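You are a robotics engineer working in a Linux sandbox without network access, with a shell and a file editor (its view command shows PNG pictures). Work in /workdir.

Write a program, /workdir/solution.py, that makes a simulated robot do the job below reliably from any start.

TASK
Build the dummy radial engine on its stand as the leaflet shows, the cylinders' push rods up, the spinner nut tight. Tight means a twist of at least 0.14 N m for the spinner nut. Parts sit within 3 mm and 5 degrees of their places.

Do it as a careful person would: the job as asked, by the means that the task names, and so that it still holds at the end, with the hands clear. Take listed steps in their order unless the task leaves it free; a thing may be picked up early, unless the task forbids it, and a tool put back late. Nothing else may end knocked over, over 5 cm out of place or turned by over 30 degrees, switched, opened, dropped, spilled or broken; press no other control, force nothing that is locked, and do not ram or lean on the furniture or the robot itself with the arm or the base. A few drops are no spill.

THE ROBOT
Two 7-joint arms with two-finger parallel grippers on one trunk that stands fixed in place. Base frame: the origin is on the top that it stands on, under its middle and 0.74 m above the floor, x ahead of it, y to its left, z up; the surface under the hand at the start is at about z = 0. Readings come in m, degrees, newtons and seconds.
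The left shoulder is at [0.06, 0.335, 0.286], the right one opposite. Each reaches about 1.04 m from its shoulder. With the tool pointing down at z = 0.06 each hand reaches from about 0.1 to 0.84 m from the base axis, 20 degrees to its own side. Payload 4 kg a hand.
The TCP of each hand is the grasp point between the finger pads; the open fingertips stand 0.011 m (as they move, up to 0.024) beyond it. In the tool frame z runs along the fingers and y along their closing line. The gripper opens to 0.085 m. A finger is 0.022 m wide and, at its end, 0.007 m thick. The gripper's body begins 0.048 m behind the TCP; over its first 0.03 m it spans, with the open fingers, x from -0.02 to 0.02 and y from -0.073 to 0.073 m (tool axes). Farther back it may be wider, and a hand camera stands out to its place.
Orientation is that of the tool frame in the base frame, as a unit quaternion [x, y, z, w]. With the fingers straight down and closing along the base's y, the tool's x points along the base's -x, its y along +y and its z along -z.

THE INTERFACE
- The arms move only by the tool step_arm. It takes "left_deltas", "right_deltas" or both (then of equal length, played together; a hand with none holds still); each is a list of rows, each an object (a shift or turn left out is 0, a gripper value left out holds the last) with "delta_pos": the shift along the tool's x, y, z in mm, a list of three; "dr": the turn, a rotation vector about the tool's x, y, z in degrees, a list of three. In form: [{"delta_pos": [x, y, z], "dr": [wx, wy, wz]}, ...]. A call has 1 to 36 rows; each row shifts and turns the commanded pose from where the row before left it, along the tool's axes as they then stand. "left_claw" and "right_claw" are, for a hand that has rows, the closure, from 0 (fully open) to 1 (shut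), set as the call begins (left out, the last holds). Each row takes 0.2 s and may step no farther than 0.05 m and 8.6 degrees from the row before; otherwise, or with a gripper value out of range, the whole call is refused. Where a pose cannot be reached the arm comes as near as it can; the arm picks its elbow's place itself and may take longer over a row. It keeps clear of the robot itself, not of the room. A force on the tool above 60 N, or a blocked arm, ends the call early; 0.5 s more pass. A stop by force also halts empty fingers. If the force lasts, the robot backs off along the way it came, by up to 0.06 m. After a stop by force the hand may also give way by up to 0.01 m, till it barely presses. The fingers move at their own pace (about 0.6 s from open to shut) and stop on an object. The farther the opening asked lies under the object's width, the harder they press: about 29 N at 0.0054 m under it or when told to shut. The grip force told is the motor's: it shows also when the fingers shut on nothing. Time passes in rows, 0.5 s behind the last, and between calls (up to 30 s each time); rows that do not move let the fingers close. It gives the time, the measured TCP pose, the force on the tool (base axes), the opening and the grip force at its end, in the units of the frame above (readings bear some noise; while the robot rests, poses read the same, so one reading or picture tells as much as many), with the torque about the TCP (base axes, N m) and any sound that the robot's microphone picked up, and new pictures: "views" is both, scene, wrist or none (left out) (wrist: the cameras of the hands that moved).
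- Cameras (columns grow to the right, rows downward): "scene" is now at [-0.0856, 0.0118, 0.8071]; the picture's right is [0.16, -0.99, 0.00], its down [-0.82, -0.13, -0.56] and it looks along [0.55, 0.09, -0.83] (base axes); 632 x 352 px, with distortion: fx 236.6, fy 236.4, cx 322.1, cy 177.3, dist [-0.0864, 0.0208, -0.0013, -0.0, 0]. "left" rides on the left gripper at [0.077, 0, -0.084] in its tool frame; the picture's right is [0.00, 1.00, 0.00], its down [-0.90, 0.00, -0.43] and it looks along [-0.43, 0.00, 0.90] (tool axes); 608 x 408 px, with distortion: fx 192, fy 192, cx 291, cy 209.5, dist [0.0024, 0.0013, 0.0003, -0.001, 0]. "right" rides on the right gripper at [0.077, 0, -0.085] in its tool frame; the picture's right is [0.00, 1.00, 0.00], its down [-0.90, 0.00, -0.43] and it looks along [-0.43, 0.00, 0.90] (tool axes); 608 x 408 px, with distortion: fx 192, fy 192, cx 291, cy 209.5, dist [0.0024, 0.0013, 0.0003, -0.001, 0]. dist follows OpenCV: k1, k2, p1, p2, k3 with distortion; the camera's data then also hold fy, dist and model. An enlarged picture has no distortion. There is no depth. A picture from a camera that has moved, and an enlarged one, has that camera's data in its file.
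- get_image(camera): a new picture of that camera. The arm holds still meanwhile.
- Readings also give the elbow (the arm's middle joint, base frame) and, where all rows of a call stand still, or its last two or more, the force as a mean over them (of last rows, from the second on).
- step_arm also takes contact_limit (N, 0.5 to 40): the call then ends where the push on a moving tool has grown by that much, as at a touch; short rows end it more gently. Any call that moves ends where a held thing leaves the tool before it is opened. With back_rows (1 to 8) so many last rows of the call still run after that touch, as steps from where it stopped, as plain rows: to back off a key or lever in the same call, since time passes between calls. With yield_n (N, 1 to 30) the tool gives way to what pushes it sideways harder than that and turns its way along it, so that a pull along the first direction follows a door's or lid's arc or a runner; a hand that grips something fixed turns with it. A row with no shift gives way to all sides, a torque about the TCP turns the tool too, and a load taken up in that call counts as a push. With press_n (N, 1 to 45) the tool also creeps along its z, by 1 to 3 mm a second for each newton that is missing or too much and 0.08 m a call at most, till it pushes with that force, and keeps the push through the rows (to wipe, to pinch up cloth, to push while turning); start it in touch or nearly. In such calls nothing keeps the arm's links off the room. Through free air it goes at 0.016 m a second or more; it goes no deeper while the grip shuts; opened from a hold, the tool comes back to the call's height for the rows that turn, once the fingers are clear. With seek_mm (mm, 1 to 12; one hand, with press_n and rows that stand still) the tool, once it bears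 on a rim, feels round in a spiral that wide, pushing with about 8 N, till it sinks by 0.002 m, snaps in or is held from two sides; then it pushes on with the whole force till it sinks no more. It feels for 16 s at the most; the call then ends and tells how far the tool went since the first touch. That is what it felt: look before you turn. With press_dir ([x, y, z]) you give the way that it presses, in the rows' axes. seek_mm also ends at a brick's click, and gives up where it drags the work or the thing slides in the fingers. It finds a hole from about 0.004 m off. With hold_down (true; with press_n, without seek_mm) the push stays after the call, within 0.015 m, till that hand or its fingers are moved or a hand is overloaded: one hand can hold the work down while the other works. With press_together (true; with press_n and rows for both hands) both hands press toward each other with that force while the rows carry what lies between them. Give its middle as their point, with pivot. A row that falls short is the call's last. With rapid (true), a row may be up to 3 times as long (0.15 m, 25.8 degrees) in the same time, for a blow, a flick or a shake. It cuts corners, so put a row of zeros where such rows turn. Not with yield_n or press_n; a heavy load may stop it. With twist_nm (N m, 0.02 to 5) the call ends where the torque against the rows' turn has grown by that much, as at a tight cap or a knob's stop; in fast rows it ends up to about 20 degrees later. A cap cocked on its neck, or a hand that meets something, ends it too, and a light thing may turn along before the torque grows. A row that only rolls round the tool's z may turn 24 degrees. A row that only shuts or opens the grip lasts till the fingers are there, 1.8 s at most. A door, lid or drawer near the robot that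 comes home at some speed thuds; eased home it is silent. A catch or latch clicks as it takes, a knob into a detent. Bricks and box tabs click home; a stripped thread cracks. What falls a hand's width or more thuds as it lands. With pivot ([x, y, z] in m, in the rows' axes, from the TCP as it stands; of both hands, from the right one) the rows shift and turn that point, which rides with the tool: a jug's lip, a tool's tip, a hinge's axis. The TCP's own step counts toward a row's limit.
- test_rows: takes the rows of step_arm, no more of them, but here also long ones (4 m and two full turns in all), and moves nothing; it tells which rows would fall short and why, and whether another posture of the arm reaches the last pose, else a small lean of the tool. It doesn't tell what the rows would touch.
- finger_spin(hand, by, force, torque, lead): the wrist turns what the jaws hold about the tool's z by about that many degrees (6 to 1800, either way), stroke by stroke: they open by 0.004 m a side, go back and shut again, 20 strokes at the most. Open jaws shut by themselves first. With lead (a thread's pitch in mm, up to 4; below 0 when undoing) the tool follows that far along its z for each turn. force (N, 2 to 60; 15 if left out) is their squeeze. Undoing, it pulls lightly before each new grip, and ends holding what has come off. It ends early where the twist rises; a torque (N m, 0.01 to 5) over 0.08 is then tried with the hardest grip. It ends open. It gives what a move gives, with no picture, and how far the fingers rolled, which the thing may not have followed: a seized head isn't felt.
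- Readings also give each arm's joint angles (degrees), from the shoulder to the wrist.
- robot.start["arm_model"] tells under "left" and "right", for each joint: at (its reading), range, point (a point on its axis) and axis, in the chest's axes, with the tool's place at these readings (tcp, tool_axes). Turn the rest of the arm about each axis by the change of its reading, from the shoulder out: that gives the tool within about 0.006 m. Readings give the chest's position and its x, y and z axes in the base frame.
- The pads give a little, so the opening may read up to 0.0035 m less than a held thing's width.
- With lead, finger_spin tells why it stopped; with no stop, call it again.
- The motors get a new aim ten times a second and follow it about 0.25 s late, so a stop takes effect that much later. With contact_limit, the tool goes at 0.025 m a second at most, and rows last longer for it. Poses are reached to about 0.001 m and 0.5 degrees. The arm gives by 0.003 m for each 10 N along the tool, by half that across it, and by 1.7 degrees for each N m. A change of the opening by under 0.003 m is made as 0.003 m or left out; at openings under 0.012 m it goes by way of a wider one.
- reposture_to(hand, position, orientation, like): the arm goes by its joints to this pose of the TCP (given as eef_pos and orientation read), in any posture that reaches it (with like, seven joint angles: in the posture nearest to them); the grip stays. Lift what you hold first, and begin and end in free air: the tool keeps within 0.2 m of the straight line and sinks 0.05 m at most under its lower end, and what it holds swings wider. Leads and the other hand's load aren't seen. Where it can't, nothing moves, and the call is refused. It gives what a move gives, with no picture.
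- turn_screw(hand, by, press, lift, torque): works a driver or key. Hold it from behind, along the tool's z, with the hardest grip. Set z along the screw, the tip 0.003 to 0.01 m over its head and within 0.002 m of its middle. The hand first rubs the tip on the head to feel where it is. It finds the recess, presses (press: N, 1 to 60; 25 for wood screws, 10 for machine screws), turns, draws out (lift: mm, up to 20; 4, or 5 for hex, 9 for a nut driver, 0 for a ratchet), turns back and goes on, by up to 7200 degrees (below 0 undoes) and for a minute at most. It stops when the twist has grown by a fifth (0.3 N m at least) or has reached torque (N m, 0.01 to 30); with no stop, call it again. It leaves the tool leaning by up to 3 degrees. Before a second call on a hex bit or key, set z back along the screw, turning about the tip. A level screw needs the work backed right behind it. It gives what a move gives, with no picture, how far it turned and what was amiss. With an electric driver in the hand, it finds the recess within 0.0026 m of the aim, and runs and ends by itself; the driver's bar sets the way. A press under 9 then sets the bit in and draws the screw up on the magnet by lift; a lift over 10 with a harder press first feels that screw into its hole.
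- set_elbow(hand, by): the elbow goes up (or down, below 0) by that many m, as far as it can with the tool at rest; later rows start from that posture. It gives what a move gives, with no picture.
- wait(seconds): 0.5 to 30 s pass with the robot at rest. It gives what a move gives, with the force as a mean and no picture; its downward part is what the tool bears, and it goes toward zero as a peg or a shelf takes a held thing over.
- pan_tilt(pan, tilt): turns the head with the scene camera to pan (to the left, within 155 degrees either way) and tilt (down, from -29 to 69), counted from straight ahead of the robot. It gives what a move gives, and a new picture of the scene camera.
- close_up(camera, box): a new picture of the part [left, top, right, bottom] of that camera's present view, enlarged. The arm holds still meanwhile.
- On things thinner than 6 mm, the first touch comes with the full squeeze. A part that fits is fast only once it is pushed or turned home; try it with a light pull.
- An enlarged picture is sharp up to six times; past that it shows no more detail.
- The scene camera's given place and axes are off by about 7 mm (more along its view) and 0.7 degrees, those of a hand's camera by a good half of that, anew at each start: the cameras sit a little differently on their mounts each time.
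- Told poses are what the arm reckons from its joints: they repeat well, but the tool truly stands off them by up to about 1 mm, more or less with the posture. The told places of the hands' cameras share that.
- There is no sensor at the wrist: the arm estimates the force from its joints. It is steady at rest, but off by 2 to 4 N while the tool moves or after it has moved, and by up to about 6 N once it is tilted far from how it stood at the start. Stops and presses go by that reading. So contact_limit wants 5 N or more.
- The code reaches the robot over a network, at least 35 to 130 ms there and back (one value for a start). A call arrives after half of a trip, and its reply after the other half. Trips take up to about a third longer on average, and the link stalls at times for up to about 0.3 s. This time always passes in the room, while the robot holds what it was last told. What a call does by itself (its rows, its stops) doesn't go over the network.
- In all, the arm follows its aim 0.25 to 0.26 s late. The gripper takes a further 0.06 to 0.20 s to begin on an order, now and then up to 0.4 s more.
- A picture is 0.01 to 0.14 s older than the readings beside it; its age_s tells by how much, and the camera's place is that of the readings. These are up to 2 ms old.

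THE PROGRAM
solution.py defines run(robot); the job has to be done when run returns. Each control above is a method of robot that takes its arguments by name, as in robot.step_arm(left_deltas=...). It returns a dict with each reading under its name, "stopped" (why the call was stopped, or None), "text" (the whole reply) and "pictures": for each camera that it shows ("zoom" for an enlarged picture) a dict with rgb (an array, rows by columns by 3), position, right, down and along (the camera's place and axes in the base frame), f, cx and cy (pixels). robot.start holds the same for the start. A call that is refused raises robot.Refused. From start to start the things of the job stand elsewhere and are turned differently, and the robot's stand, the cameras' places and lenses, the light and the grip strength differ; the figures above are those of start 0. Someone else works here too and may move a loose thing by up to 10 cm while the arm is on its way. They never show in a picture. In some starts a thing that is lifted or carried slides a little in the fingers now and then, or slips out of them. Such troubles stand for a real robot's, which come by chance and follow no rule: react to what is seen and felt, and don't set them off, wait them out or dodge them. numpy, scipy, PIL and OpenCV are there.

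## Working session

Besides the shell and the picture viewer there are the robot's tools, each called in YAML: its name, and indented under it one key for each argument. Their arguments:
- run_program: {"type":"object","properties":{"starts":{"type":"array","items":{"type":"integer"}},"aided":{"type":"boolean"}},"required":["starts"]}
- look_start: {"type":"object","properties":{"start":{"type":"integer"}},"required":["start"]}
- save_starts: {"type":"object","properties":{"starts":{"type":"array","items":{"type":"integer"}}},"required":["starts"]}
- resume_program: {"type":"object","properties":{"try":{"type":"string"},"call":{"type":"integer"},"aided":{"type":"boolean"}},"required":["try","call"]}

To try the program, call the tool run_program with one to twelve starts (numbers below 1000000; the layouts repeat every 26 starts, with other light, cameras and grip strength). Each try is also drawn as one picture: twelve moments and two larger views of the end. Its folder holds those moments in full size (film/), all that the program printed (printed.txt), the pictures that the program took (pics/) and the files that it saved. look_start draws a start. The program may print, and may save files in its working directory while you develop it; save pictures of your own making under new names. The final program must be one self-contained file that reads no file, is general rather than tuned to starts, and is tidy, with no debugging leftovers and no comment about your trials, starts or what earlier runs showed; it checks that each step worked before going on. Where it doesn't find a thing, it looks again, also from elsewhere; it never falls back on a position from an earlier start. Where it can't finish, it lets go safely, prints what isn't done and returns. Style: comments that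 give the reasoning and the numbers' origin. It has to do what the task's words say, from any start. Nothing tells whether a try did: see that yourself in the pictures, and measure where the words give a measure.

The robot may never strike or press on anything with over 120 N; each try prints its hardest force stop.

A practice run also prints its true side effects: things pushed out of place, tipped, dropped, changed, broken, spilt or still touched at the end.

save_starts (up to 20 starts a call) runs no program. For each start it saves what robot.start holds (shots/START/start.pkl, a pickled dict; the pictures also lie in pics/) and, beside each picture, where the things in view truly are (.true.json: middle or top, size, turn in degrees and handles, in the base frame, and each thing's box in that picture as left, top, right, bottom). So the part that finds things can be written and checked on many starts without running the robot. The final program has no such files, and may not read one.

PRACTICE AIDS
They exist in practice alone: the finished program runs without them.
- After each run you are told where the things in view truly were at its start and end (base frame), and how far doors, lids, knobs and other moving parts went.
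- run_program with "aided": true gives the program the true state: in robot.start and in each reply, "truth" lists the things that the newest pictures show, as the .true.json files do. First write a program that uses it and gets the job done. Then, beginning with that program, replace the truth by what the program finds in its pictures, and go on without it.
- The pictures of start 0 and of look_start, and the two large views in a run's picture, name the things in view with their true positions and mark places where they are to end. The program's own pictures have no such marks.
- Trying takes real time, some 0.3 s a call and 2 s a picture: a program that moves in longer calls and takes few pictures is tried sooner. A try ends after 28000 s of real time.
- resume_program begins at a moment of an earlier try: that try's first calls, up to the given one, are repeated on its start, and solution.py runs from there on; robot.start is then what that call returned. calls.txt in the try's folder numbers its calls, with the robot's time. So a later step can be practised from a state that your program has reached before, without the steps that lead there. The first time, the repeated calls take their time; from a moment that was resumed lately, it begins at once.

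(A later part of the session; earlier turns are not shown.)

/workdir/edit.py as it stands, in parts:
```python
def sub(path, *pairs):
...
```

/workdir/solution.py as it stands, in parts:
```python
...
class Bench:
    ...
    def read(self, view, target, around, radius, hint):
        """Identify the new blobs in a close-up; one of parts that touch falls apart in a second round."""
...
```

```bash
cd /workdir && cat src/h_job.py
```

```text
# ---------------------------------------------------------------- the job

TIGHT = 0.14                # N m
NUT_PITCH = 1.25            # mm, an M8 thread


class Job:
    def __init__(self, cell):
        self.cell, self.room, self.bench = cell, cell.room, Bench(cell)
        self.planner = Planner(self.bench)
        self.builder = self.planner.builder
        self.calibrated = []
        self.plan = None            # the one being carried out
        self.upset = False          # whether a step was broken off, so that the hands may be anywhere

    def prepare(self):
        """Take stock before building, while the table round the stand is open to view."""
        self.call_up(self.builder)
        if arm := self.hover(self.room.stand[:3, 3], 0.48, facing=-self.room.leaflet[:3, 1]):
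            self.bench.refine_leaflet(arm.look())
        for _ in islice(self.looks(), 3):
            if self.bench.complete():
                break

    def call_up(self, arm):
        """Send the other arm out of the way; calibrate this one's camera before its first work."""
        for other in self.cell.arms:
            if other is not arm:
                other.park()
        if arm in self.calibrated:
            return
        engine = self.bench.engine_shape()
        if arm is self.builder:
            stand = arm.calibrate(engine, self.room.stand)
            # The stand's middle line runs through the slot that points at the wall.
            self.room.stand = min((stand @ about('z', k * 360 / 7) for k in range(7)),
                                  key=lambda pose: heading_change(pose, self.room.table @ about('z', 90)))
        else:
            with suppress(Setback):         # fetching gets by with the camera's told place
                arm.calibrate(engine, self.room.stand)
        self.calibrated.append(arm)

    # ---- finding

    def hover(self, place, distance, facing=None):
        """Bring a hand's camera as nearly above a place as it can get; gives that arm, if there is one.

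        facing: the way that should lie at the picture's top, where the fingers hide nothing.
        """
        for arm in sorted(self.cell.arms, key=lambda arm: arm is not self.builder):
            top = arm.pose[:3, 0] if facing is None else facing
            turns = sorted(range(0, 360, 30), key=lambda turn: -about('z', turn)[:3, 0] @ top)
            for (farther, lean), turn in product(((1, 25), (1, 5), (1.05, 45), (1.15, -15)), turns):
                pose = arm.pose_to_see(place * [1, 1, 0], distance * farther, turn, lean)
                if len(arm.postures_for([pose])):
                    with suppress(Setback):
                        self.call_up(arm)
                        arm.travel([pose])
                        return arm
                    break
        return None

    def look_at(self, place, distance, again=None):
        """Bring what is known of the things round a place up to date, from above it."""
        if arm := self.hover(place, distance):
            self.bench.survey(arm, place, 1.3 * distance, again)

    def look_with_head(self):
        """The head is not exact, but with both arms parked it overlooks the whole table."""
        for arm in self.cell.arms:
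            arm.park()
        self.cell.head.align(self.bench.engine_shape(), self.room.stand)
        self.bench.survey(self.cell.head, self.room.stand[:3, 3], 0.62)

    def look_at_strangers(self):
        """What could not be told from afar may be a part that lies in shadow or askew."""
        places = [place for place, outline in self.bench.strangers if self.room.from_stand(place) < 0.5
                  and np.ptp(outline, axis=0).max() < 2.6 * self.bench.due.shape.radius + 0.02]
        for place in sorted(places, key=self.room.from_stand)[:4]:
            if not self.bench.complete():
                self.look_at(place, 0.24)

    def look_closer(self):
        """Make sure of the doubtful things, for as long as a part is missing."""
        for thing in [thing for thing in self.bench.things if not thing.sure]:
            if thing in self.bench.things and not self.bench.complete():
                self.look_at(thing.middle, 0.24, thing)

    def looks(self):
        """Look for parts from one place after another, yielding after each."""
        stand = self.room.stand[:3, 3]
        looks = [partial(self.look_at, stand, 0.48), self.look_with_head, self.look_at_strangers]
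        for aside in (0.3, -0.1), (-0.3, -0.1), (0, -0.2), (0.4, 0.25), (-0.4, 0.25):
            looks += [partial(self.look_at, stand + self.room.table[:3, :2] @ aside, 0.45)]
        for look in looks + [self.look_at_strangers]:
            with suppress(Setback):
                look()
            self.look_closer()
            yield

    def choose(self):
        """The next plan. For as long as there is none, the table is looked at from elsewhere."""
        self.look_closer()
        for _ in chain([None], self.looks()):
            if plan := self.planner.clear_rim() or self.planner.plan(self.bench.loose(self.bench.due)):
                return plan
            if plan := self.planner.make_room():
                return plan
        raise Unfinished(f'no {self.bench.due.name} can be found and reached')

    # ---- picking up and setting down

    def approach(self):
        """Bring a hand over a part, and look again from there, till plan and sight agree."""
        plan = self.choose()
        for _ in range(5):
            self.plan, arm, thing = plan, plan.arm, plan.thing
            log_plan(plan)  # DEV
            self.call_up(arm)
            arm.travel(plan.way)
            arm.set_fingers(plan.opening)
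            self.bench.survey(arm, thing.middle, 0.14, again=thing)
            seen = [new for new in self.bench.loose(thing.kind) if norm(new.middle - thing.middle) < 0.03]
            plan = self.planner.plan(seen)
            if not (plan and plan.arm is arm and arm.is_near(plan.way[0])):
                self.planner.failed.append(self.plan)
                plan = plan or self.choose()
            elif arm.can_glide(plan.way):
                if abs(arm.opening - plan.opening) > 3 * MM:
                    arm.set_fingers(plan.opening)
                return plan
        raise Setback(f'the {thing.kind.name} cannot be made out from close by')

    def drag(self, plan):
        """Press on the part with about 8 N (the arm gives 3 mm for 10 N) and draw it along."""
        arm, (_, touch, end, above) = plan.arm, plan.way
        plan.thing.sure = False
        arm.glide(shift(z=0.02) @ touch)
        arm.glide(shift(z=-2.5 * MM) @ touch, contact_limit=10)
        st(arm, 'press')  # DEV
        if arm.pose[2, 3] > touch[2, 3] + 3 * MM:
            raise Setback(f'the fingers met something over the {plan.thing.kind.name}')
        arm.glide(shift(z=arm.aim[2, 3] - end[2, 3]) @ end, stride=0.004)
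        st(arm, 'dragged')  # DEV
        arm.glide(above)
        plan.thing.pose = plan.goal[0]
        self.bench.survey(arm, plan.thing.middle, 0.14, again=plan.thing)

    def pick_up(self, plan):
        """Go down by feel over the last 45 mm; the width that the fingers stop at tells whether they have the part."""
        arm, thing, grasp, (_, tool, *way_out) = plan.arm, plan.thing, plan.grasp, plan.way
        thing.sure = False          # if the fingers miss it, it has to be looked at anew
        arm.glide(tool @ shift(z=-0.045))
        if not arm.glide(tool, contact_limit=7) and norm((arm.aim - tool)[:3, 3]) > 2 * MM:
            raise Setback(f'the fingers met something beside the {thing.kind.name}')
        arm.set_fingers(0)
        st(arm, 'shut')  # DEV
        # The pads give by up to 3.5 mm; a part that is taken aslant may turn in them and get narrower still.
        if not -(10 if plan.fetch else 4) * MM < arm.opening - grasp.span < 4 * MM:
            raise Setback(f'the fingers missed the {thing.kind.name}')
        self.bench.things.remove(thing)
        arm.load, arm.held, arm.plan = thing.kind, inv(grasp.tool), plan
        for pose in way_out:
            arm.glide(pose)

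    @staticmethod
    def measure_load(arm):
        """Find the part's pose in the fingers, and tell whether that worked.

        They centre it, but it may have been taken off its middle or have slid down. One picture
        hardly tells the two apart, so the smaller and the downward shifts are preferred. A true
        fit has a merit over 1.1, a wrong one about 0.6.
        """
        kind, shape = arm.load, arm.load.shape
        view = arm.look(apply(arm.aim @ arm.held, shape.middle), 0.15 if kind is CYLINDER else 0.11)
        expected, axes = view.tool @ arm.held, about('z', heading(view.tool[:3, 1]) - 90)
        leeway = (0.7, 0.3, 0.5, 0.2, 1 if kind in (CYLINDER, PROPELLER) else 0.3,
                  {CYLINDER: 0.5, PROPELLER: 2}.get(kind, 0))
        steps = [(x, 0, 0) for x in np.arange(-12, 12.1, 1.5)] + [(0, 0, -z) for z in np.arange(1.5, 10, 1.5)]
        starts = [frame(apply(axes, step) * MM) @ expected for step in steps]
        if kind is PROPELLER:           # its round hub may also have turned
            starts += [expected @ about('z', turn) for turn in range(-30, 31, 3)]
        fits = []
        for start in starts:
            pose, share = view.refine(shape, start, leeway, axes, (8, 5, 3, 3))
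            doubt = np.abs(apply(inv(axes), (pose - expected)[:3, 3])) / MM @ (0.025, 0, 0.015)
            fits += [(merit + share - doubt, pose) for merit, _ in view.search(shape, [pose], 0)]
        merit, pose = max(fits, key=lambda fit: fit[0], default=(0, expected))
        log_held(arm, view, expected, pose, merit)  # DEV
        if merit > 0.85:
            arm.held = inv(view.tool) @ pose
        return merit > 0.85

    @staticmethod
    def let_go(arm, play=8 * MM):
        arm.load = None
        arm.set_fingers(arm.opening + play)
        arm.glide(arm.aim @ shift(z=-0.07))

    def set_down(self, plan):
        """Lower the load onto its free spot till it touches the table."""
        arm, kind, (pose, way) = plan.arm, plan.thing.kind, plan.goal
        arm.travel(way)
        arm.glide(shift(z=0.035) @ way[1])
        known = self.measure_load(arm)
        if arm.glide(shift(z=0.006) @ pose @ inv(arm.held), contact_limit=8):
            arm.glide(shift(z=-2 * MM) @ pose @ inv(arm.held), contact_limit=5)
        st(arm, 'set down')  # DEV
        if known and self.height_over(arm, pose) > 0.012:
            raise Setback(f'something lies where the {kind.name} was to be put down')
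        self.bench.things.append(Thing(kind, pose, 2, sure=known and plan.grasp.rights))     # on its side it may roll
        self.let_go(arm, 12 * MM)

    # ---- fitting

    @staticmethod
    def height_over(arm, seat):
        return (arm.pose @ arm.held - seat)[2, 3]

    def feel_for_wall(self, arm, seat, out):
        """Correct a cylinder's place in the fingers by two touches: its inner flange on the wall's
        top, and then its outer flange, which reaches 3 mm lower, against the wall's face."""
        on_top = WALL_TOP + 9.7 * MM - CYLINDER.seat
        arm.glide(seat @ shift(out, 0, on_top + 8 * MM) @ inv(arm.held))
        if not arm.glide(seat @ shift(out, 0, on_top - 6 * MM) @ inv(arm.held), stride=1.5 * MM, contact_limit=5):
            arm.held = inv(arm.pose) @ shift(z=on_top - self.height_over(arm, seat)) @ arm.pose @ arm.held
        st(arm, 'feel top')  # DEV
        arm.glide(seat @ shift(out, 0, on_top + 1.2 * MM) @ inv(arm.held))
        if not arm.glide(seat @ shift(-8 * MM, 0, on_top + 1.2 * MM) @ inv(arm.held), stride=1.5 * MM, contact_limit=5):
            miss = -0.6 * MM - (inv(seat) @ arm.pose @ arm.held)[0, 3]
            log('feel', miss / MM)  # DEV
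            arm.held = inv(arm.pose) @ frame(miss * seat[:3, 0]) @ arm.pose @ arm.held
        st(arm, 'feel face')  # DEV

    def slide_into_slot(self, arm, seat, attempt):
        """The flanges leave 0.6 mm on each side of the wall, so they go in one after the other.

        The larger, outer one passes the wall's top with room to spare and is then drawn against
        the wall, which puts the inner one clear of it. Later attempts go by feel.
        """
        if attempt:
            self.feel_for_wall(arm, seat, (4.5 * MM, 1.5 * MM)[attempt - 1])
        for out, up in np.array([(2, 26), (2, 22), (-0.8, 22), (-0.8, 17), (0, 3), (0, -2)][2 * bool(attempt):]) * MM:
            arm.glide(seat @ shift(out, 0, up) @ inv(arm.held), contact_limit=8)
            if self.height_over(arm, seat) > max(up, 2 * MM) + 2 * MM:
                return False
        return True

    def lower_onto_shaft(self, arm, seat):
        """The shaft's tip guides a hole that is within 1 mm. Where the part catches, on the tip or
        on the shoulder under the thread, the hand feels for the way."""
        kind = arm.load
        on_tip = SHAFT_TOP - kind.seat
        # The height to aim at and the one that counts as home. The fingertips reach below the thin washer,
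        # so it is let go a little above its seat. The nut comes to rest on the thread, 5 mm under the tip.
        end, home = {WASHER: (5 * MM, 10 * MM), NUT: (on_tip - 8 * MM, on_tip - 2.5 * MM)}.get(kind, (-2 * MM, 3 * MM))
        entry = COVER.shape.top + COVER.seat - RING.seat if kind is RING else on_tip    # a ring meets the cover's boss
        arm.glide(shift(z=on_tip + 4 * MM) @ seat @ inv(arm.held))
        for _ in range(4):
            arm.glide(shift(z=end - self.height_over(arm, seat)) @ arm.aim, contact_limit=6 if kind is NUT else 8)
            if self.height_over(arm, seat) < home:
                return True
            log('caught', round(self.height_over(arm, seat) / MM, 1))  # DEV
            arm.press_down([{'delta_pos': [0, 0, 0]}] * 3, 9, seek_mm=4)
            if self.height_over(arm, seat) > entry - 2.5 * MM:
                break
        return False

    def spin(self, arm, degrees, torque, **options):
        """Turn the nut on; tells whether the twist rose to the torque."""
        arm.command('finger_spin', None, hand=arm.side, by=degrees, force=15, torque=torque, **options)
        stop = self.cell.reading['stopped']
        log('spin', torque, stop, self.cell.reading.get('fingers rolled'))  # DEV
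        if stop and 'twist' not in stop:
            raise Unfinished(f'the nut cannot be turned: {stop}')
        return stop is not None

    def start_nut(self, arm):
        """Catch the thread under a light push, and give the nut two of its six turns.

        That is the last moment at which the propeller is free, so the hand leaves the nut to see to it.
        """
        for _ in range(NUT_START // 50):
            arm.press_down([{'dr': [0, 0, 10]}] * 5, 5)
        arm.load = None
        self.spin(arm, 720, TIGHT, lead=NUT_PITCH)
        on_nut = arm.aim
        self.let_go(arm)
        with suppress(Setback):             # the last check tells what came of it
            self.square_up(arm)
        if not arm.is_near(on_nut @ shift(z=-0.07)):
            grips = [on_nut @ about('z', turn) for turn in range(0, 360, 30)]
            _, on_nut = arm.travel_any([grip @ shift(z=-0.07), grip] for grip in grips)
        arm.glide(on_nut, contact_limit=7)

    def screw_down(self, arm):
        """Run the nut down, tighten it, and prove that it bears the twist.

        A weak grip slides round it at about 0.2 N m, so only the tightening asks for that much.
        """
        self.start_nut(arm)
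        for _ in range(6):
            if self.spin(arm, 1080, TIGHT, lead=NUT_PITCH):
                self.spin(arm, 45, TIGHT + 0.08)
                if self.spin(arm, 30, TIGHT + 0.02) and abs(self.cell.reading['fingers rolled']) < 15:
                    return True
        return False

    def propeller_turn(self, arm):
        """By how many degrees the propeller stands off its place. A true fit has a merit of 1.2 or more."""
        view, seat = arm.look(), self.planner.seats(PROPELLER)[0]
        view.screens += self.bench.engine()
        poses = [seat @ about('z', turn) for turn in range(-90, 90)]
        for merit, pose in view.search(PROPELLER.shape, poses, 0, view.colours['wood'], keep=1):
            log('square', round(heading((inv(seat) @ pose)[:3, 0])), round(merit, 2), truth_near(PROPELLER, seat[:3, 3]))  # DEV
            if merit > 0.7:
                return heading((inv(seat) @ pose)[:3, 0])
        raise Setback('the propeller cannot be made out on the engine')

    def square_up(self, arm):
        """If the propeller has turned, lead it back with the fingers astride a blade.

        A twisted blade rolls in a grip, so they leave it 2 to 3 mm a side, and it trails them by 2.5 degrees.
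        """
        seat = self.planner.seats(PROPELLER)[0]
        holds = [about('z', blade) @ shift(65 * MM, 0, fingertip(28 * MM) - 1 * MM) @ about('z', side) @ FINGERS_DOWN
                 for blade, side in product((0, 180), repeat=2)]
        for _ in range(3):
            if abs(turn := self.propeller_turn(arm)) < 1.5:
                return
            angles = np.linspace(turn, -2.5 * np.sign(turn), 2 + int(abs(turn) / 15))
            arcs = [[seat @ about('z', angle) @ hold for angle in angles] for hold in holds]
            _, astride, *arc, above = arm.travel_any([shift(z=0.08) @ arc[0], *arc, shift(z=0.08) @ arc[-1]]
                                                     for arc in arcs)
            arm.set_fingers(45 * MM)
            if arm.glide(astride, contact_limit=7) or norm((arm.aim - astride)[:3, 3]) < 2 * MM:
                arm.set_fingers(28 * MM)
                st(arm, 'astride')  # DEV
                for pose in arc:
                    arm.glide(pose, stride=4 * MM)
                st(arm, 'led')  # DEV
                arm.set_fingers(45 * MM)
            arm.rise(above[2, 3] - arm.aim[2, 3])

    def is_seated(self, arm, part):
        """Whether a close-up shows the part within the task's 3 mm and 5 degrees of its place."""
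        shape = part.kind.shape
        view = arm.look(part.middle, 0.15)
        view.screens += self.bench.engine()
        starts = [part.pose] + [pose for _, pose in view.search(shape, [part.pose], 2 * MM)]
        pose, share = max((view.refine(shape, start, (1, 1, 1, 1, 1, 2)) for start in starts), key=lambda fit: fit[1])
        log_fitted(view, part, pose, share)  # DEV
        return share > 0.45 and norm((pose - part.pose)[:3, 3]) < 3 * MM and heading_change(pose, part.pose) < 5

    def fit(self, plan):
        """Put the load on the engine, measuring it in the fingers before each attempt, and check it there."""
        arm, kind, (seat, way) = plan.arm, plan.thing.kind, plan.goal
        arm.travel(way)
        entry = 28 * MM if kind is CYLINDER else SHAFT_TOP - kind.seat + 8 * MM
        for attempt in range(3):
            arm.glide(shift(z=entry) @ seat @ inv(arm.held))
            if not self.measure_load(arm):
                raise Setback(f'the {kind.name} sits askew in the fingers')
            went_in = self.slide_into_slot(arm, seat, attempt) if kind is CYLINDER else self.lower_onto_shaft(arm, seat)
            log('depth', fmt(inv(seat) @ arm.pose @ arm.held), arm.force, went_in)  # DEV
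            if went_in:
                break
            arm.rise(entry - self.height_over(arm, seat))
        else:
            raise Setback(f'the {kind.name} does not go on')
        tight = kind is not NUT or self.screw_down(arm)
        self.let_go(arm)
        if kind is PROPELLER:
            self.room.posts.append((0.118, 0.125))
            with suppress(Setback):
                self.square_up(arm)
        part = Thing(kind, seat)
        seated = self.is_seated(arm, part)
        arm.rise(max(0.03, CARRY_HEIGHT + 0.01 - arm.aim[2, 3]))
        if not (seated or self.is_seated(arm, part)) or not tight:
            raise Unfinished(f'the {kind.name} is not home')
        self.bench.fitted.append(part)

    # ---- the whole

    def recover(self):
        """After a setback: get the hands up, and put down what they still hold."""
        self.cell.call('wait', seconds=2)       # what fell comes to rest
        for arm in self.cell.arms:
            arm.aim = arm.pose
            if arm.load is None and arm.aim[2, 3] < 0.2 and arm.squeezes:
                arm.set_fingers(max(arm.opening + 8 * MM, 0.03))
            if arm.aim[2, 3] < 0.2:
                with suppress(Shortfall):       # a stretched arm rises less; its next route goes on from there
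                    arm.rise(min(0.1, 0.2 - arm.aim[2, 3]))
            if arm.load:
                plan = arm.plan
                plan.points = self.bench.obstacles()
                plan.goal = self.planner.way_to_spot(plan)
                if plan.goal is None:
                    raise Setback(f'there is no place to put the {arm.load.name} down')
                self.set_down(plan)
        self.upset = False

    def advance(self):
        """Move parts till one more sits on the engine."""
        self.planner.failed = []
        for _ in range(16):
            snapshot(self)  # DEV
            try:
                if self.upset:
                    self.recover()
                plan = self.approach()
                if plan.grasp is None:
                    self.drag(plan)
                    continue
                self.pick_up(plan)
                if not plan.fetch:
                    return self.fit(plan)
                self.set_down(plan)
            except Setback as setback:
                print(f'Setback: {setback}.')
                if isinstance(setback, Slip):
                    below = setback.kind.lying(UPRIGHT, setback.place)      # where to look for it first
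                    self.bench.things.append(Thing(setback.kind, below, sure=False))
                self.upset = True
                self.planner.failed += [self.plan] * (self.plan is not None)
        raise Unfinished(f'the {self.bench.due.name} could not be fitted')

    def build(self):
        self.prepare()
        for _ in STEPS:
            self.advance()
        if abs(self.propeller_turn(self.builder)) > 5:
            raise Unfinished('the propeller has turned under the nut')

    def withdraw(self):
        """Leave the hands empty and clear. What cannot be put on a free spot goes back where it was taken."""
        with suppress(Setback):
            self.recover()
        for arm in self.cell.arms:
            with suppress(Setback):
                if arm.load:
                    plan = arm.plan
                    plan.goal = plan.thing.pose, [plan.way[-1], plan.way[1], plan.way[0]]
                    self.set_down(plan)
                arm.park()


def run(robot):
    cell = Cell(robot)
    try:
        cell.room = survey_room(cell)
    except Setback as setback:
        print(f'Nothing is done: {setback}.')
        return
    job = Job(cell)
    try:
        job.build()
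        print('The engine is built and its nut is tight.')
    except Exception as trouble:        # whatever it is, the hands must still be emptied
        left = ', '.join(kind.name for kind in STEPS[len(job.bench.fitted):]) or 'nothing'
        print(f'Not finished: {trouble}. Still to be fitted: {left}.')
    job.withdraw()
```

```bash
cd /workdir && python - <<'E'
from edit import sub
sub('h_job.py', 'A true fit has a merit of 1.2 or more.', 'A true fit has a merit over 1.')
E
./build.sh final && python tmp/lint.py; awk 'length>120' solution.py | head; grep -n -i -E "DEV|\blog\b|log_|snapshot|truth|\bst\(" solution.py | head; wc solution.py; cp solution.py tmp/final_043.py; rm -rf tmp/src_043; cp -r src tmp/src_043; python -c "import ast;ast.parse(open('solution.py').read())"
```

```text
unused def run
undefined set()
363:TABLE_TINT = np.array([-0.29, -0.22])       # the green top's log(R/G), log(B/G) in white light
456:        logs = np.log(cv2.GaussianBlur(self.rgb.astype(np.float32), (0, 0), 1.2) + 4)
467:            table &= (light > np.log(0.35)) & (light < np.log(2))
  2047  13463 108643 solution.py
```

```bash
cd /workdir && cat src/a_head.py src/d_arm.py
```

```text
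"""Build the dummy radial engine on its stand.

The leaflet's order: seven cylinders into the crankcase's slots (push rods up), then the cover,
the ignition ring, the drive hub, the propeller, the washer and the spinner nut.

The head camera finds the stand, the table, the leaflet and the wall behind it. A hand camera is
calibrated on the stand, and every part is found, measured in the fingers and checked in its place
by fitting a model of its edges to close-ups. Long moves are planned in joint space, since the
robot keeps clear of itself but not of the room.

Lengths are in m and poses are 4 x 4 matrices in the base frame, unless a comment says otherwise.
"""
from contextlib import suppress
from functools import cache, cached_property, partial
from itertools import chain, islice, product

import cv2
import numpy as np
from numpy.linalg import inv, norm
from scipy.optimize import least_squares
from scipy.spatial import ConvexHull, KDTree
from scipy.spatial.transform import Rotation

MM = 1e-3
DEG = np.pi / 180
UP = np.array([0.0, 0.0, 1.0])


class Setback(Exception):
    """A step did not work; it may be tried again."""


class Refusal(Setback):
    """The robot would not make a move; nothing has moved."""


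class Shortfall(Setback):
    """A move went only as far as the arm reaches."""


class Slip(Setback):
    """A part has left the fingers."""

    def __init__(self, kind, place):
        super().__init__(f'the {kind.name} slipped out')
        self.kind, self.place = kind, place


class Unfinished(Exception):
    """The job cannot go on."""


# ---------------------------------------------------------------- poses

def frame(position=(0, 0, 0), rotation=np.eye(3)):
    pose = np.eye(4)
    pose[:3, :3], pose[:3, 3] = rotation, position
    return pose


def shift(x=0.0, y=0.0, z=0.0):
    return frame((x, y, z))


def about(axis, degrees):
    return frame(rotation=Rotation.from_euler(axis, degrees, degrees=True).as_matrix())


def nudge(step):
    """The pose of a shift (first three numbers) and a rotation vector (last three)."""
    return frame(step[:3], Rotation.from_rotvec(step[3:]).as_matrix())


def step_of(pose):
    """The inverse of nudge."""
    return np.r_[pose[:3, 3], Rotation.from_matrix(pose[:3, :3]).as_rotvec()]


def between(start, end, stride, degrees):
    """Even steps along the straight way from one pose to another, the last being the end."""
    step = step_of(inv(start) @ end)
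    count = int(max(norm(step[:3]) / stride, norm(step[3:]) / (degrees * DEG))) + 1
    return [start @ nudge(step * (k + 1) / count) for k in range(count)]


def apply(pose, points):
    return np.asarray(points) @ pose[:3, :3].T + pose[:3, 3]


def heading(vector):
    return np.degrees(np.arctan2(vector[1], vector[0]))


def heading_change(a, b):
    """The angle between two poses' turns, in degrees."""
    return norm(step_of(inv(a) @ b)[3:]) / DEG


def off_segment(points, a, b):
    """Distance of points from the segment a-b; all three broadcast."""
    along = b - a
    share = ((points - a) * along).sum(-1) / np.maximum((along * along).sum(-1), 1e-12)
    return norm(points - a - np.clip(share, 0, 1)[..., None] * along, axis=-1)


FINGERS_DOWN = about('x', 180)      # the tool's z down, its x (the camera's side) along x
ON_ITS_SIDE = about('y', 90)        # lays a z axis along x


# ---------------------------------------------------------------- the arms

class Chain:
    """An arm's kinematics from the robot's own model, for many postures (radians) at once."""

    def __init__(self, model, chest):
        self.axes = np.array(model['axis']) / norm(model['axis'], axis=1)[:, None]
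        self.points = np.array(model['point']) + chest
        turn = Rotation.from_matrix(np.transpose(model['tool_axes']))
        self.tool = frame(np.add(model['tcp'], chest), turn.as_matrix())
        self.low, self.high = np.radians(model['range']).T
        self.low[5] = 6 * DEG           # the wrist stays bent one way: the robot refuses to go to a straight one
        # Restate the model for all readings zero: the arm then stands upright, its axes along z and y.
        self.tool, self.points, self.axes = (v[0] for v in self.forward(-np.radians([model['at']])))

    def forward(self, postures):
        """The tool's poses, and a point and the direction of each joint's axis."""
        moved, points, axes = np.tile(np.eye(4), (len(postures), 1, 1)), [], []
        for point, axis, angles in zip(self.points, self.axes, postures.T):
            points.append(moved[:, :3, :3] @ point + moved[:, :3, 3])
            axes.append(moved[:, :3, :3] @ axis)
            moved[:, :3, :3] = moved[:, :3, :3] @ Rotation.from_rotvec(np.outer(angles, axis)).as_matrix()
            moved[:, :3, 3] = points[-1] - moved[:, :3, :3] @ point
        return moved @ self.tool, np.stack(points, 1), np.stack(axes, 1)

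    def settle(self, postures, poses, rounds=3):
        """The least change of the joints that puts the tool at the poses, as step_arm makes it."""
        for _ in range(rounds):
            tools, points, axes = self.forward(postures)
            miss = np.hstack([poses[..., :3, 3] - tools[:, :3, 3],
                              Rotation.from_matrix(poses[..., :3, :3] @ tools[:, :3, :3].mT).as_rotvec()])
            slopes = np.concatenate([np.cross(axes, tools[:, None, :3, 3] - points), axes], 2)
            change = slopes @ np.linalg.solve(slopes.mT @ slopes + 1e-5 * np.eye(6), miss[..., None])
            postures = postures + np.clip(change[..., 0], -0.5, 0.5)
        return postures, np.abs(miss).max(1) < 2 * MM

    def postures(self, pose):
        """Postures for a pose: the elbow all round its circle, shoulder and wrist both ways."""
        shoulder, elbow, wrist = self.points[[1, 3, 5]]
        upper, fore = norm(elbow - shoulder), norm(wrist - elbow)
        span = apply(pose @ inv(self.tool), wrist) - shoulder
        cosine = (span @ span - upper ** 2 - fore ** 2) / (2 * upper * fore)
        if abs(cosine) >= 1:
            return np.empty((0, 7))
        bend = Rotation.from_euler('y', np.arccos(cosine))
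        aimed = Rotation.align_vectors([span], [upper * UP + bend.apply(fore * UP)])[0]
        swings = Rotation.from_rotvec(np.outer(np.arange(0, 360, 12) * DEG, span / norm(span))) * aimed
        wrists = (swings * bend).inv() * Rotation.from_matrix((pose @ inv(self.tool))[:3, :3])
        ways = [(euler, euler * [1, -1, 1] + [np.pi, 0, np.pi])
                for euler in (swings.as_euler('ZYZ'), wrists.as_euler('ZYZ'))]
        angles = np.vstack([np.column_stack([a, np.full(len(a), np.arccos(cosine)), b])
                            for a in ways[0] for b in ways[1]]) * self.axes.sum(1).round()
        return self.settle((angles + np.pi) % (2 * np.pi) - np.pi, pose, rounds=2)[0]


# Spheres around the links: (first joint, last joint, share of the way between them, radius).
LINK_BALLS = np.array([(1, 3, share, 0.075) for share in (0.4, 0.6, 0.8, 1)]
                      + [(3, 5, share, 0.06) for share in (0.25, 0.5, 0.75, 1)])
# Spheres around the wrist, the gripper's body and the camera: x, y, z in the tool frame and radius.
HAND_BALLS = np.array([(0, 0, -0.25, 0.055), (0, 0, -0.19, 0.055), (0, 0, -0.13, 0.05),
                       (0, 0.035, -0.075, 0.04), (0, -0.035, -0.075, 0.04),
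                       (0.075, 0.03, -0.1, 0.03), (0.075, -0.03, -0.1, 0.03)])
FINGER_BALLS = np.array([(0, 0.026, 0, 0.026), (0, -0.026, 0, 0.026)])      # for any opening

# The camera leans 25.5 degrees toward the fingers, and its rows run along their closing line.
CAMERA_TURN = about('y', -25.5) @ about('z', 90)


class Arm:
    """One arm with its gripper and camera."""

    def __init__(self, cell, side):
        self.cell, self.side = cell, side
        self.chain = Chain(cell.reading['arm_model'][side], cell.reading['chest position'])
        self.level = 0.0                # the table's height by this arm's readings; poses here are free of it
        self.aim = self.pose            # as last commanded: the arm scatters around this, not around its reading
        self.lens = cell.reading['pictures'][side]
        self.mount = frame(apply(inv(self.pose), self.lens['position'])) @ CAMERA_TURN     # as told, in the tool frame
        self.offset = np.zeros(3)       # from the pictures' reckoning of places to that of the readings
        self.correction = np.eye(4)     # from the camera's told pose to its true one
        self.load = None                # the kind of the part in the fingers
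        self.held = None                # its pose in the tool frame
        self.plan = None                # and the plan by which it was taken
        self.random = np.random.default_rng(0)

    @property
    def pose(self):
        turn = Rotation.from_quat(self.cell.reading[self.side + '_orientation'])
        return frame(self.cell.reading[self.side + '_eef_pos'] - self.level * UP, turn.as_matrix())

    @property
    def posture(self):
        return np.radians(self.cell.reading[self.side + '_joint angles'])

    @property
    def opening(self):
        return self.cell.reading[self.side + '_gripper_width']

    @property
    def force(self):
        return np.array(self.cell.reading[self.side + '_ft_force'])

    @property
    def squeezes(self):
        return self.cell.reading[self.side + '_gripper_force'] > 3

    # ---- planning

    def balls(self, postures):
        """Centres and radii of spheres around the arm; those of fingers and load come last."""
        tools, joints, _ = self.chain.forward(postures)
        first, last = (joints[:, LINK_BALLS[:, k].astype(int)] for k in (0, 1))
        riders = [*HAND_BALLS, *FINGER_BALLS]
        if self.load:
            riders += [(*apply(self.held, centre), radius) for centre, radius in self.load.balls]
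        riders = np.array(riders)
        centres = [first + LINK_BALLS[:, 2:3] * (last - first),
                   riders[:, :3] @ tools[:, :3, :3].mT + tools[:, None, :3, 3]]
        return np.concatenate(centres, 1), np.r_[LINK_BALLS[:, 3], riders[:, 3]]

    @cached_property
    def parked(self):
        """Upper arm upright and forearm level, pointing as far from the other arm as the wall allows."""
        postures = np.radians([[inward, 0, 0, 90, 0, 20, 0] for inward in range(-30, 91, 15)])
        centres, radii = self.balls(postures)
        from_elbow_on = (self.cell.room.gap(centres) - radii)[:, len(LINK_BALLS) // 2:]
        return postures[np.argmax(np.minimum(from_elbow_on.min(1), 0.02))]

    def room_to_spare(self, postures, at_work=False, now=False):
        """Each sphere's and joint's margin, with the other arm parked or as it is now.

        At work the hand may come down among the parts, and the planner checks the fingers more exactly.
        """
        centres, radii = self.balls(postures)
        gaps = self.cell.room.gap(centres)
        links, rigid = len(LINK_BALLS), len(LINK_BALLS) + len(HAND_BALLS)
        among_parts = self.cell.room.gap_over_parts(centres)
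        if at_work:
            among_parts[:, links + 2:] = centres[:, links + 2:, 2] - 0.005
            among_parts[:, rigid:] = gaps[:, rigid:] = 1
        gaps = np.minimum(gaps, among_parts)
        for arm in self.cell.arms:
            foot = arm.chain.points[1]
            column = off_segment(centres, foot * [1, 1, 0], foot) - 0.07
            if arm is self:             # the upper arm cannot hit its own column, the hand can hit both
                column[:, :links // 2] = 1
                elbows = centres[:, None, links // 2 - 1]
                column[:, links:] = np.minimum(column[:, links:], off_segment(centres[:, links:], foot, elbows) - 0.07)
            else:                       # the robot itself refuses to come much closer than 20 mm
                theirs, sizes = arm.balls((arm.posture if now else arm.parked)[None])
                column = np.minimum(column, (norm(centres[:, :, None] - theirs, axis=3) - sizes).min(2) - 0.02)
            gaps = np.minimum(gaps, column)
        limits = np.minimum(postures - self.chain.low, self.chain.high - postures) - 4 * DEG
        return np.hstack([gaps - radii, limits])

    def follow(self, starts, poses, slack=0.0):
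        """The postures from which straight moves lead through the poses, and each one's least margin."""
        postures, least = starts, np.full(len(starts), 0.06)
        for pose in [step for a, b in zip(poses, poses[1:]) for step in between(a, b, 0.03, 8)]:
            if len(postures):
                postures, reached = self.chain.settle(postures, pose)
                least = np.minimum(least, self.room_to_spare(postures, at_work=True).min(1))
                least = np.minimum(least, (postures[:, 3] - 12 * DEG) / 4)      # a straight elbow stalls
                good = reached & (least > -slack)
                starts, postures, least = starts[good], postures[good], least[good]
        return starts, least

    def postures_for(self, poses):
        """Postures in free air at the first pose that suit all the poses, best first."""
        starts = self.chain.postures(poses[0])
        if len(starts):
            starts = starts[self.room_to_spare(starts).min(1) > 0]
        starts, least = self.follow(starts, [poses[0], *poses])
        elbow_height = self.chain.forward(starts)[1][:, 3, 2] if len(starts) else 0
        cost = norm((starts - self.posture) * [1, 1, 1, 1, 0.7, 1, 0.4], axis=1) - 10 * least - 2 * elbow_height
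        return starts[np.argsort(cost)]

    def is_near(self, pose):
        return norm((pose - self.aim)[:3, 3]) < 0.025 and heading_change(pose, self.aim) < 17

    def can_glide(self, poses):
        """The arm gets into a planned posture only nearly, hence the slack."""
        log('glide margin', self.follow(self.posture[None], [self.aim, *poses], 1)[1].round(3))  # DEV
        return len(self.follow(self.posture[None], [self.aim, *poses], slack=0.012)[0]) > 0

    def route(self, goals, roundabout=False):
        """Postures that lead to one of the goals: straight, or by way of two that are raised and varied."""
        start, room = self.posture, self.cell.room
        allowed = np.minimum(self.room_to_spare(start[None], now=True) - 2 * MM, 0)

        def free(a, b):
            line = np.vstack([start, goal, np.linspace(a, b, 2 + int(np.abs(b - a).max() / (2.5 * DEG)))])
            if (self.room_to_spare(line, now=True) < allowed).any():
                return False
            places, (centres, radii) = self.chain.forward(line)[0][:, :3, 3], self.balls(line)
            # A load stays over the table if it can, in case it slips.
            if self.load and attempt < 300 and room.inside_table(places).min() < 0:
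                return False
            # The lightest graze turns the propeller, so from either end on the headroom is to grow to 20 mm.
            headroom = (room.gap_over_parts(centres) - radii).min(1)
            wanted = (headroom[:2, None] + norm(places - places[:2, None], axis=2) / 5).min(0)
            return attempt >= 600 or (headroom + 2 * MM > np.minimum(wanted, 0.02)).all()

        for attempt in range(60 * roundabout, 1200):
            spread = attempt % 300 / 300
            goal = goals[min(int(self.random.exponential(15 * spread)), len(goals) - 1)]
            if not roundabout and free(start, goal):
                return [start, goal]
            ends = np.array([start, goal])
            raised = self.chain.forward(ends)[0]
            raised[:, 2, 3] += self.random.uniform(0.03, min(0.1 + 3 * spread, 0.35), 2)
            a, b = self.chain.settle(ends, raised)[0] + self.random.normal(0, 0.6 * spread, (2, 7))
            for path in ([start, a, goal], [start, b, goal], [start, a, b, goal]):
                if all(free(*leg) for leg in zip(path, path[1:])):
                    return path
        raise Setback(f'the {self.side} arm finds no free way')

    # ---- moving

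    def travel(self, poses):
        """Go through the air to the first pose, in a posture that suits all of them."""
        goals = self.postures_for(poses)
        if not len(goals):
            raise Setback(f'the {self.side} arm cannot reach')
        self.travel_to(goals)

    def travel_any(self, ways):
        """Go to the first pose of that way which needs the least turn of the hand and is in reach; gives the way."""
        ways = sorted(ways, key=lambda way: heading_change(way[0], self.aim))
        way = next((way for way in ways if len(self.postures_for(way))), ways[0])
        self.travel(way)
        return way

    def travel_to(self, goals):
        """The robot may refuse a leg for reasons of its own; then another route is tried from where the arm is."""
        for attempt in range(4):
            path = self.route(goals, roundabout=attempt > 0)
            with suppress(Refusal):
                for start, end in zip(path, path[1:]):
                    self._leg(start, end)
                return
        raise Setback(f'the robot refuses to move its {self.side} arm there')

    def park(self):
        goal = np.r_[self.parked[:6], np.clip(self.posture[6], -2.8, 2.8)]
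        if np.abs(goal - self.posture).max() > 10 * DEG:
            self.travel_to([goal])

    def _leg(self, start, end):
        """reposture_to goes straight in the joints only while the tool stays near the straight line."""
        tools = self.chain.forward(np.linspace(start, end, 15))[0]
        way = tools[:, :3, 3]
        if off_segment(way, way[0], way[-1]).max() < 0.14 and way[:, 2].min() > min(way[[0, -1], 2]) - 0.03:
            try:
                self.command('reposture_to', shift(z=-self.level) @ tools[-1], hand=self.side,
                             position=way[-1].tolist(), like=np.degrees(end).tolist(),
                             orientation=Rotation.from_matrix(tools[-1, :3, :3]).as_quat().tolist())
                return
            except Refusal:
                if np.abs(end - start).max() < 30 * DEG:
                    raise
        self._leg(start, (start + end) / 2)
        self._leg((start + end) / 2, end)

    def glide(self, pose, stride=0.02, **options):
        """Move the tool straight; tells whether it got there (False after a touch with contact_limit)."""
        poses = [self.aim] + between(self.aim, pose, stride, 6)
        for first in range(0, len(poses) - 1, 36):
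            piece = poses[first:first + 37]
            steps = [step_of(inv(a) @ b) for a, b in zip(piece, piece[1:])]
            rows = [{'delta_pos': (s[:3] / MM).tolist(), 'dr': (s[3:] / DEG).tolist()} for s in steps]
            if not self.command('step_arm', piece[-1], **{self.side + '_deltas': rows}, **options):
                return False
        return True

    def command(self, tool, aim, **arguments):
        """Make a move toward an aim (None if the robot feels its own way); False if it ended early."""
        reply = self.cell.call(tool, **arguments)
        short = reply['stopped'] is None and 'out of reach' in reply['text']
        self.aim = self.pose if aim is None or reply['stopped'] or short else aim
        if self.load and (self.opening < 0.012 or 'left the tool' in str(reply['stopped'])):
            lost, self.load = self.load, None
            raise Slip(lost, self.aim[:3, 3])
        if short:
            raise Shortfall(f'the {self.side} arm is at the end of its reach')
        if reply['stopped'] and aim is not None and 'contact_limit' not in arguments:
            raise Setback(f'the {self.side} arm was stopped: {reply["stopped"]}')
        return reply['stopped'] is None

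    def rise(self, height):
        self.glide(shift(z=height) @ self.aim)

    def press_down(self, rows, force, **options):
        down = (self.aim[:3, :3].T @ -UP).tolist()
        self.command('step_arm', None, **{self.side + '_deltas': rows}, press_n=force, press_dir=down, **options)

    def set_fingers(self, opening):
        """One still row lasts till the fingers are there."""
        self.cell.call('step_arm', **{self.side + '_deltas': [{'delta_pos': [0, 0, 0]}],
                                      self.side + '_claw': float(np.clip(1 - opening / 0.085, 0, 1))})

    # ---- looking

    def look(self, point=None, width=None):
        """The camera's whole view, or a close-up this wide around a point."""
        picture = self.cell.picture(self.side, self.lens, self.pose @ self.mount @ self.correction, point, width)
        view = View(picture, self.offset, self.correction)
        view.tool = frame(self.offset) @ view.told @ inv(self.mount)     # steadier than the tool's own reading
        view.screens = [(hand_shape(self.opening, camera=False), view.tool)]
        log_bias(self, view)  # DEV
        return view

    def pose_to_see(self, point, distance, turn, lean=0.0):
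        """The tool pose that has a point in the middle of the picture; lean 0 is fingers down."""
        pose = about('z', turn) @ FINGERS_DOWN @ about('y', lean)
        return frame(point - apply(pose @ self.mount, [0, 0, distance])) @ pose

    def calibrate(self, engine, guess):
        """Find the camera's place on its mount from views all round the engine; gives the stand's pose."""
        middle = guess[:3, 3] + 0.02 * UP
        poses = [self.pose_to_see(middle, distance, turn, lean) for turn in range(0, 360, 30)
                 for lean, distance in ((0, 0.25), (-22, 0.33), (30, 0.3))]
        poses = [pose for pose in poses if len(self.postures_for([pose]))]
        marks = lathe((92, 0), (33, 24.5), (0, 96), sides=6)
        chosen, seen, readings = [], [], []
        while poses and len(seen) < 6 and len(chosen) < 12:
            # The more the views differ, the better they tell the camera's offset from the stand's.
            novelty = [min(heading_change(pose, other) for other in chosen) if chosen
                       else -heading_change(pose, self.pose) for pose in poses]
            chosen.append(poses.pop(int(np.argmax(novelty))))
            try:
                self.travel(chosen[-1:])
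            except Setback:
                continue
            view = self.look(middle, 0.32)
            # The stand repeats every 51 degrees, and the camera may sit some 20 mm off along its view.
            tries = [frame(depth * view.pose[:3, 2]) @ guess @ about('z', turn) for depth in np.linspace(-0.02, 0.02, 7)
                     for turn in ([0] if seen else range(-24, 25, 4))]
            fits = [view.refine(engine, pose, (8, 8, 8, 0.7, 0.7, 3), reaches=(8, 6, 4, 3, 3))
                    for _, pose in view.search(engine, tries, 0.035)]
            pose, share = max(fits, key=lambda fit: fit[1], default=(None, 0))
            log_share(share)  # DEV
            if share > 0.7:         # a right fit reaches 0.8 and more, a wrong turn about 0.5
                guess = frame(np.r_[pose[:2, 3], PLATE_HEIGHT]) @ about('z', heading(pose[:3, 0]))
                seen.append((view, view.project(apply(pose, marks))))
                readings.append(self.pose)
        if len(seen) < 3:
            raise Setback(f'the {self.side} camera cannot make out the stand')
        # The told places of camera and tool differ by the mount, which turns with the hand, and by a level offset.
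        slopes = np.vstack([np.hstack([tool[:3, :3], -np.eye(3, 2)]) for tool in readings])
        gaps = np.concatenate([(view.told - tool)[:3, 3] for (view, _), tool in zip(seen, readings)])
        mount, offset = np.split(np.r_[np.linalg.lstsq(slopes, gaps)[0], 0], 2)
        self.mount = frame(mount) @ CAMERA_TURN

        def misfit(step):
            errors = []
            for view, pixels in seen:
                view.pose = frame(offset) @ view.told @ nudge(step[:6])
                errors.append((view.project(apply(guess @ nudge(step[6:]), marks)) - pixels).ravel())
            return np.r_[np.concatenate(errors) / 2, step / leeway]

        # A mount is off by some 5 mm (twice that along its view) and 0.5 degrees; the stand is level and on the table.
        leeway = np.array([5, 5, 10, 0.5, 0.5, 0.5, 30, 30, 1, 0.1, 0.1, 5]) * np.tile(np.repeat([MM, DEG], 3), 2)
        solved = least_squares(misfit, np.zeros(12), x_scale=leeway, loss='soft_l1')
        stand = guess @ nudge(solved.x[6:])
        above = stand[2, 3] - PLATE_HEIGHT
        self.correction, self.offset, self.level = nudge(solved.x[:6]), offset - above * UP, self.level + above
        self.aim = shift(z=-above) @ self.aim
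        log('calibrated', self.side, SHARES, (offset / MM).round(2), (mount / MM).round(2), fmt(self.correction), fmt(stand), np.std(solved.fun[:-12] * 2).round(2))  # DEV
        return frame(stand[:3, 3] - above * UP) @ about('z', heading(stand[:3, 0]))
```

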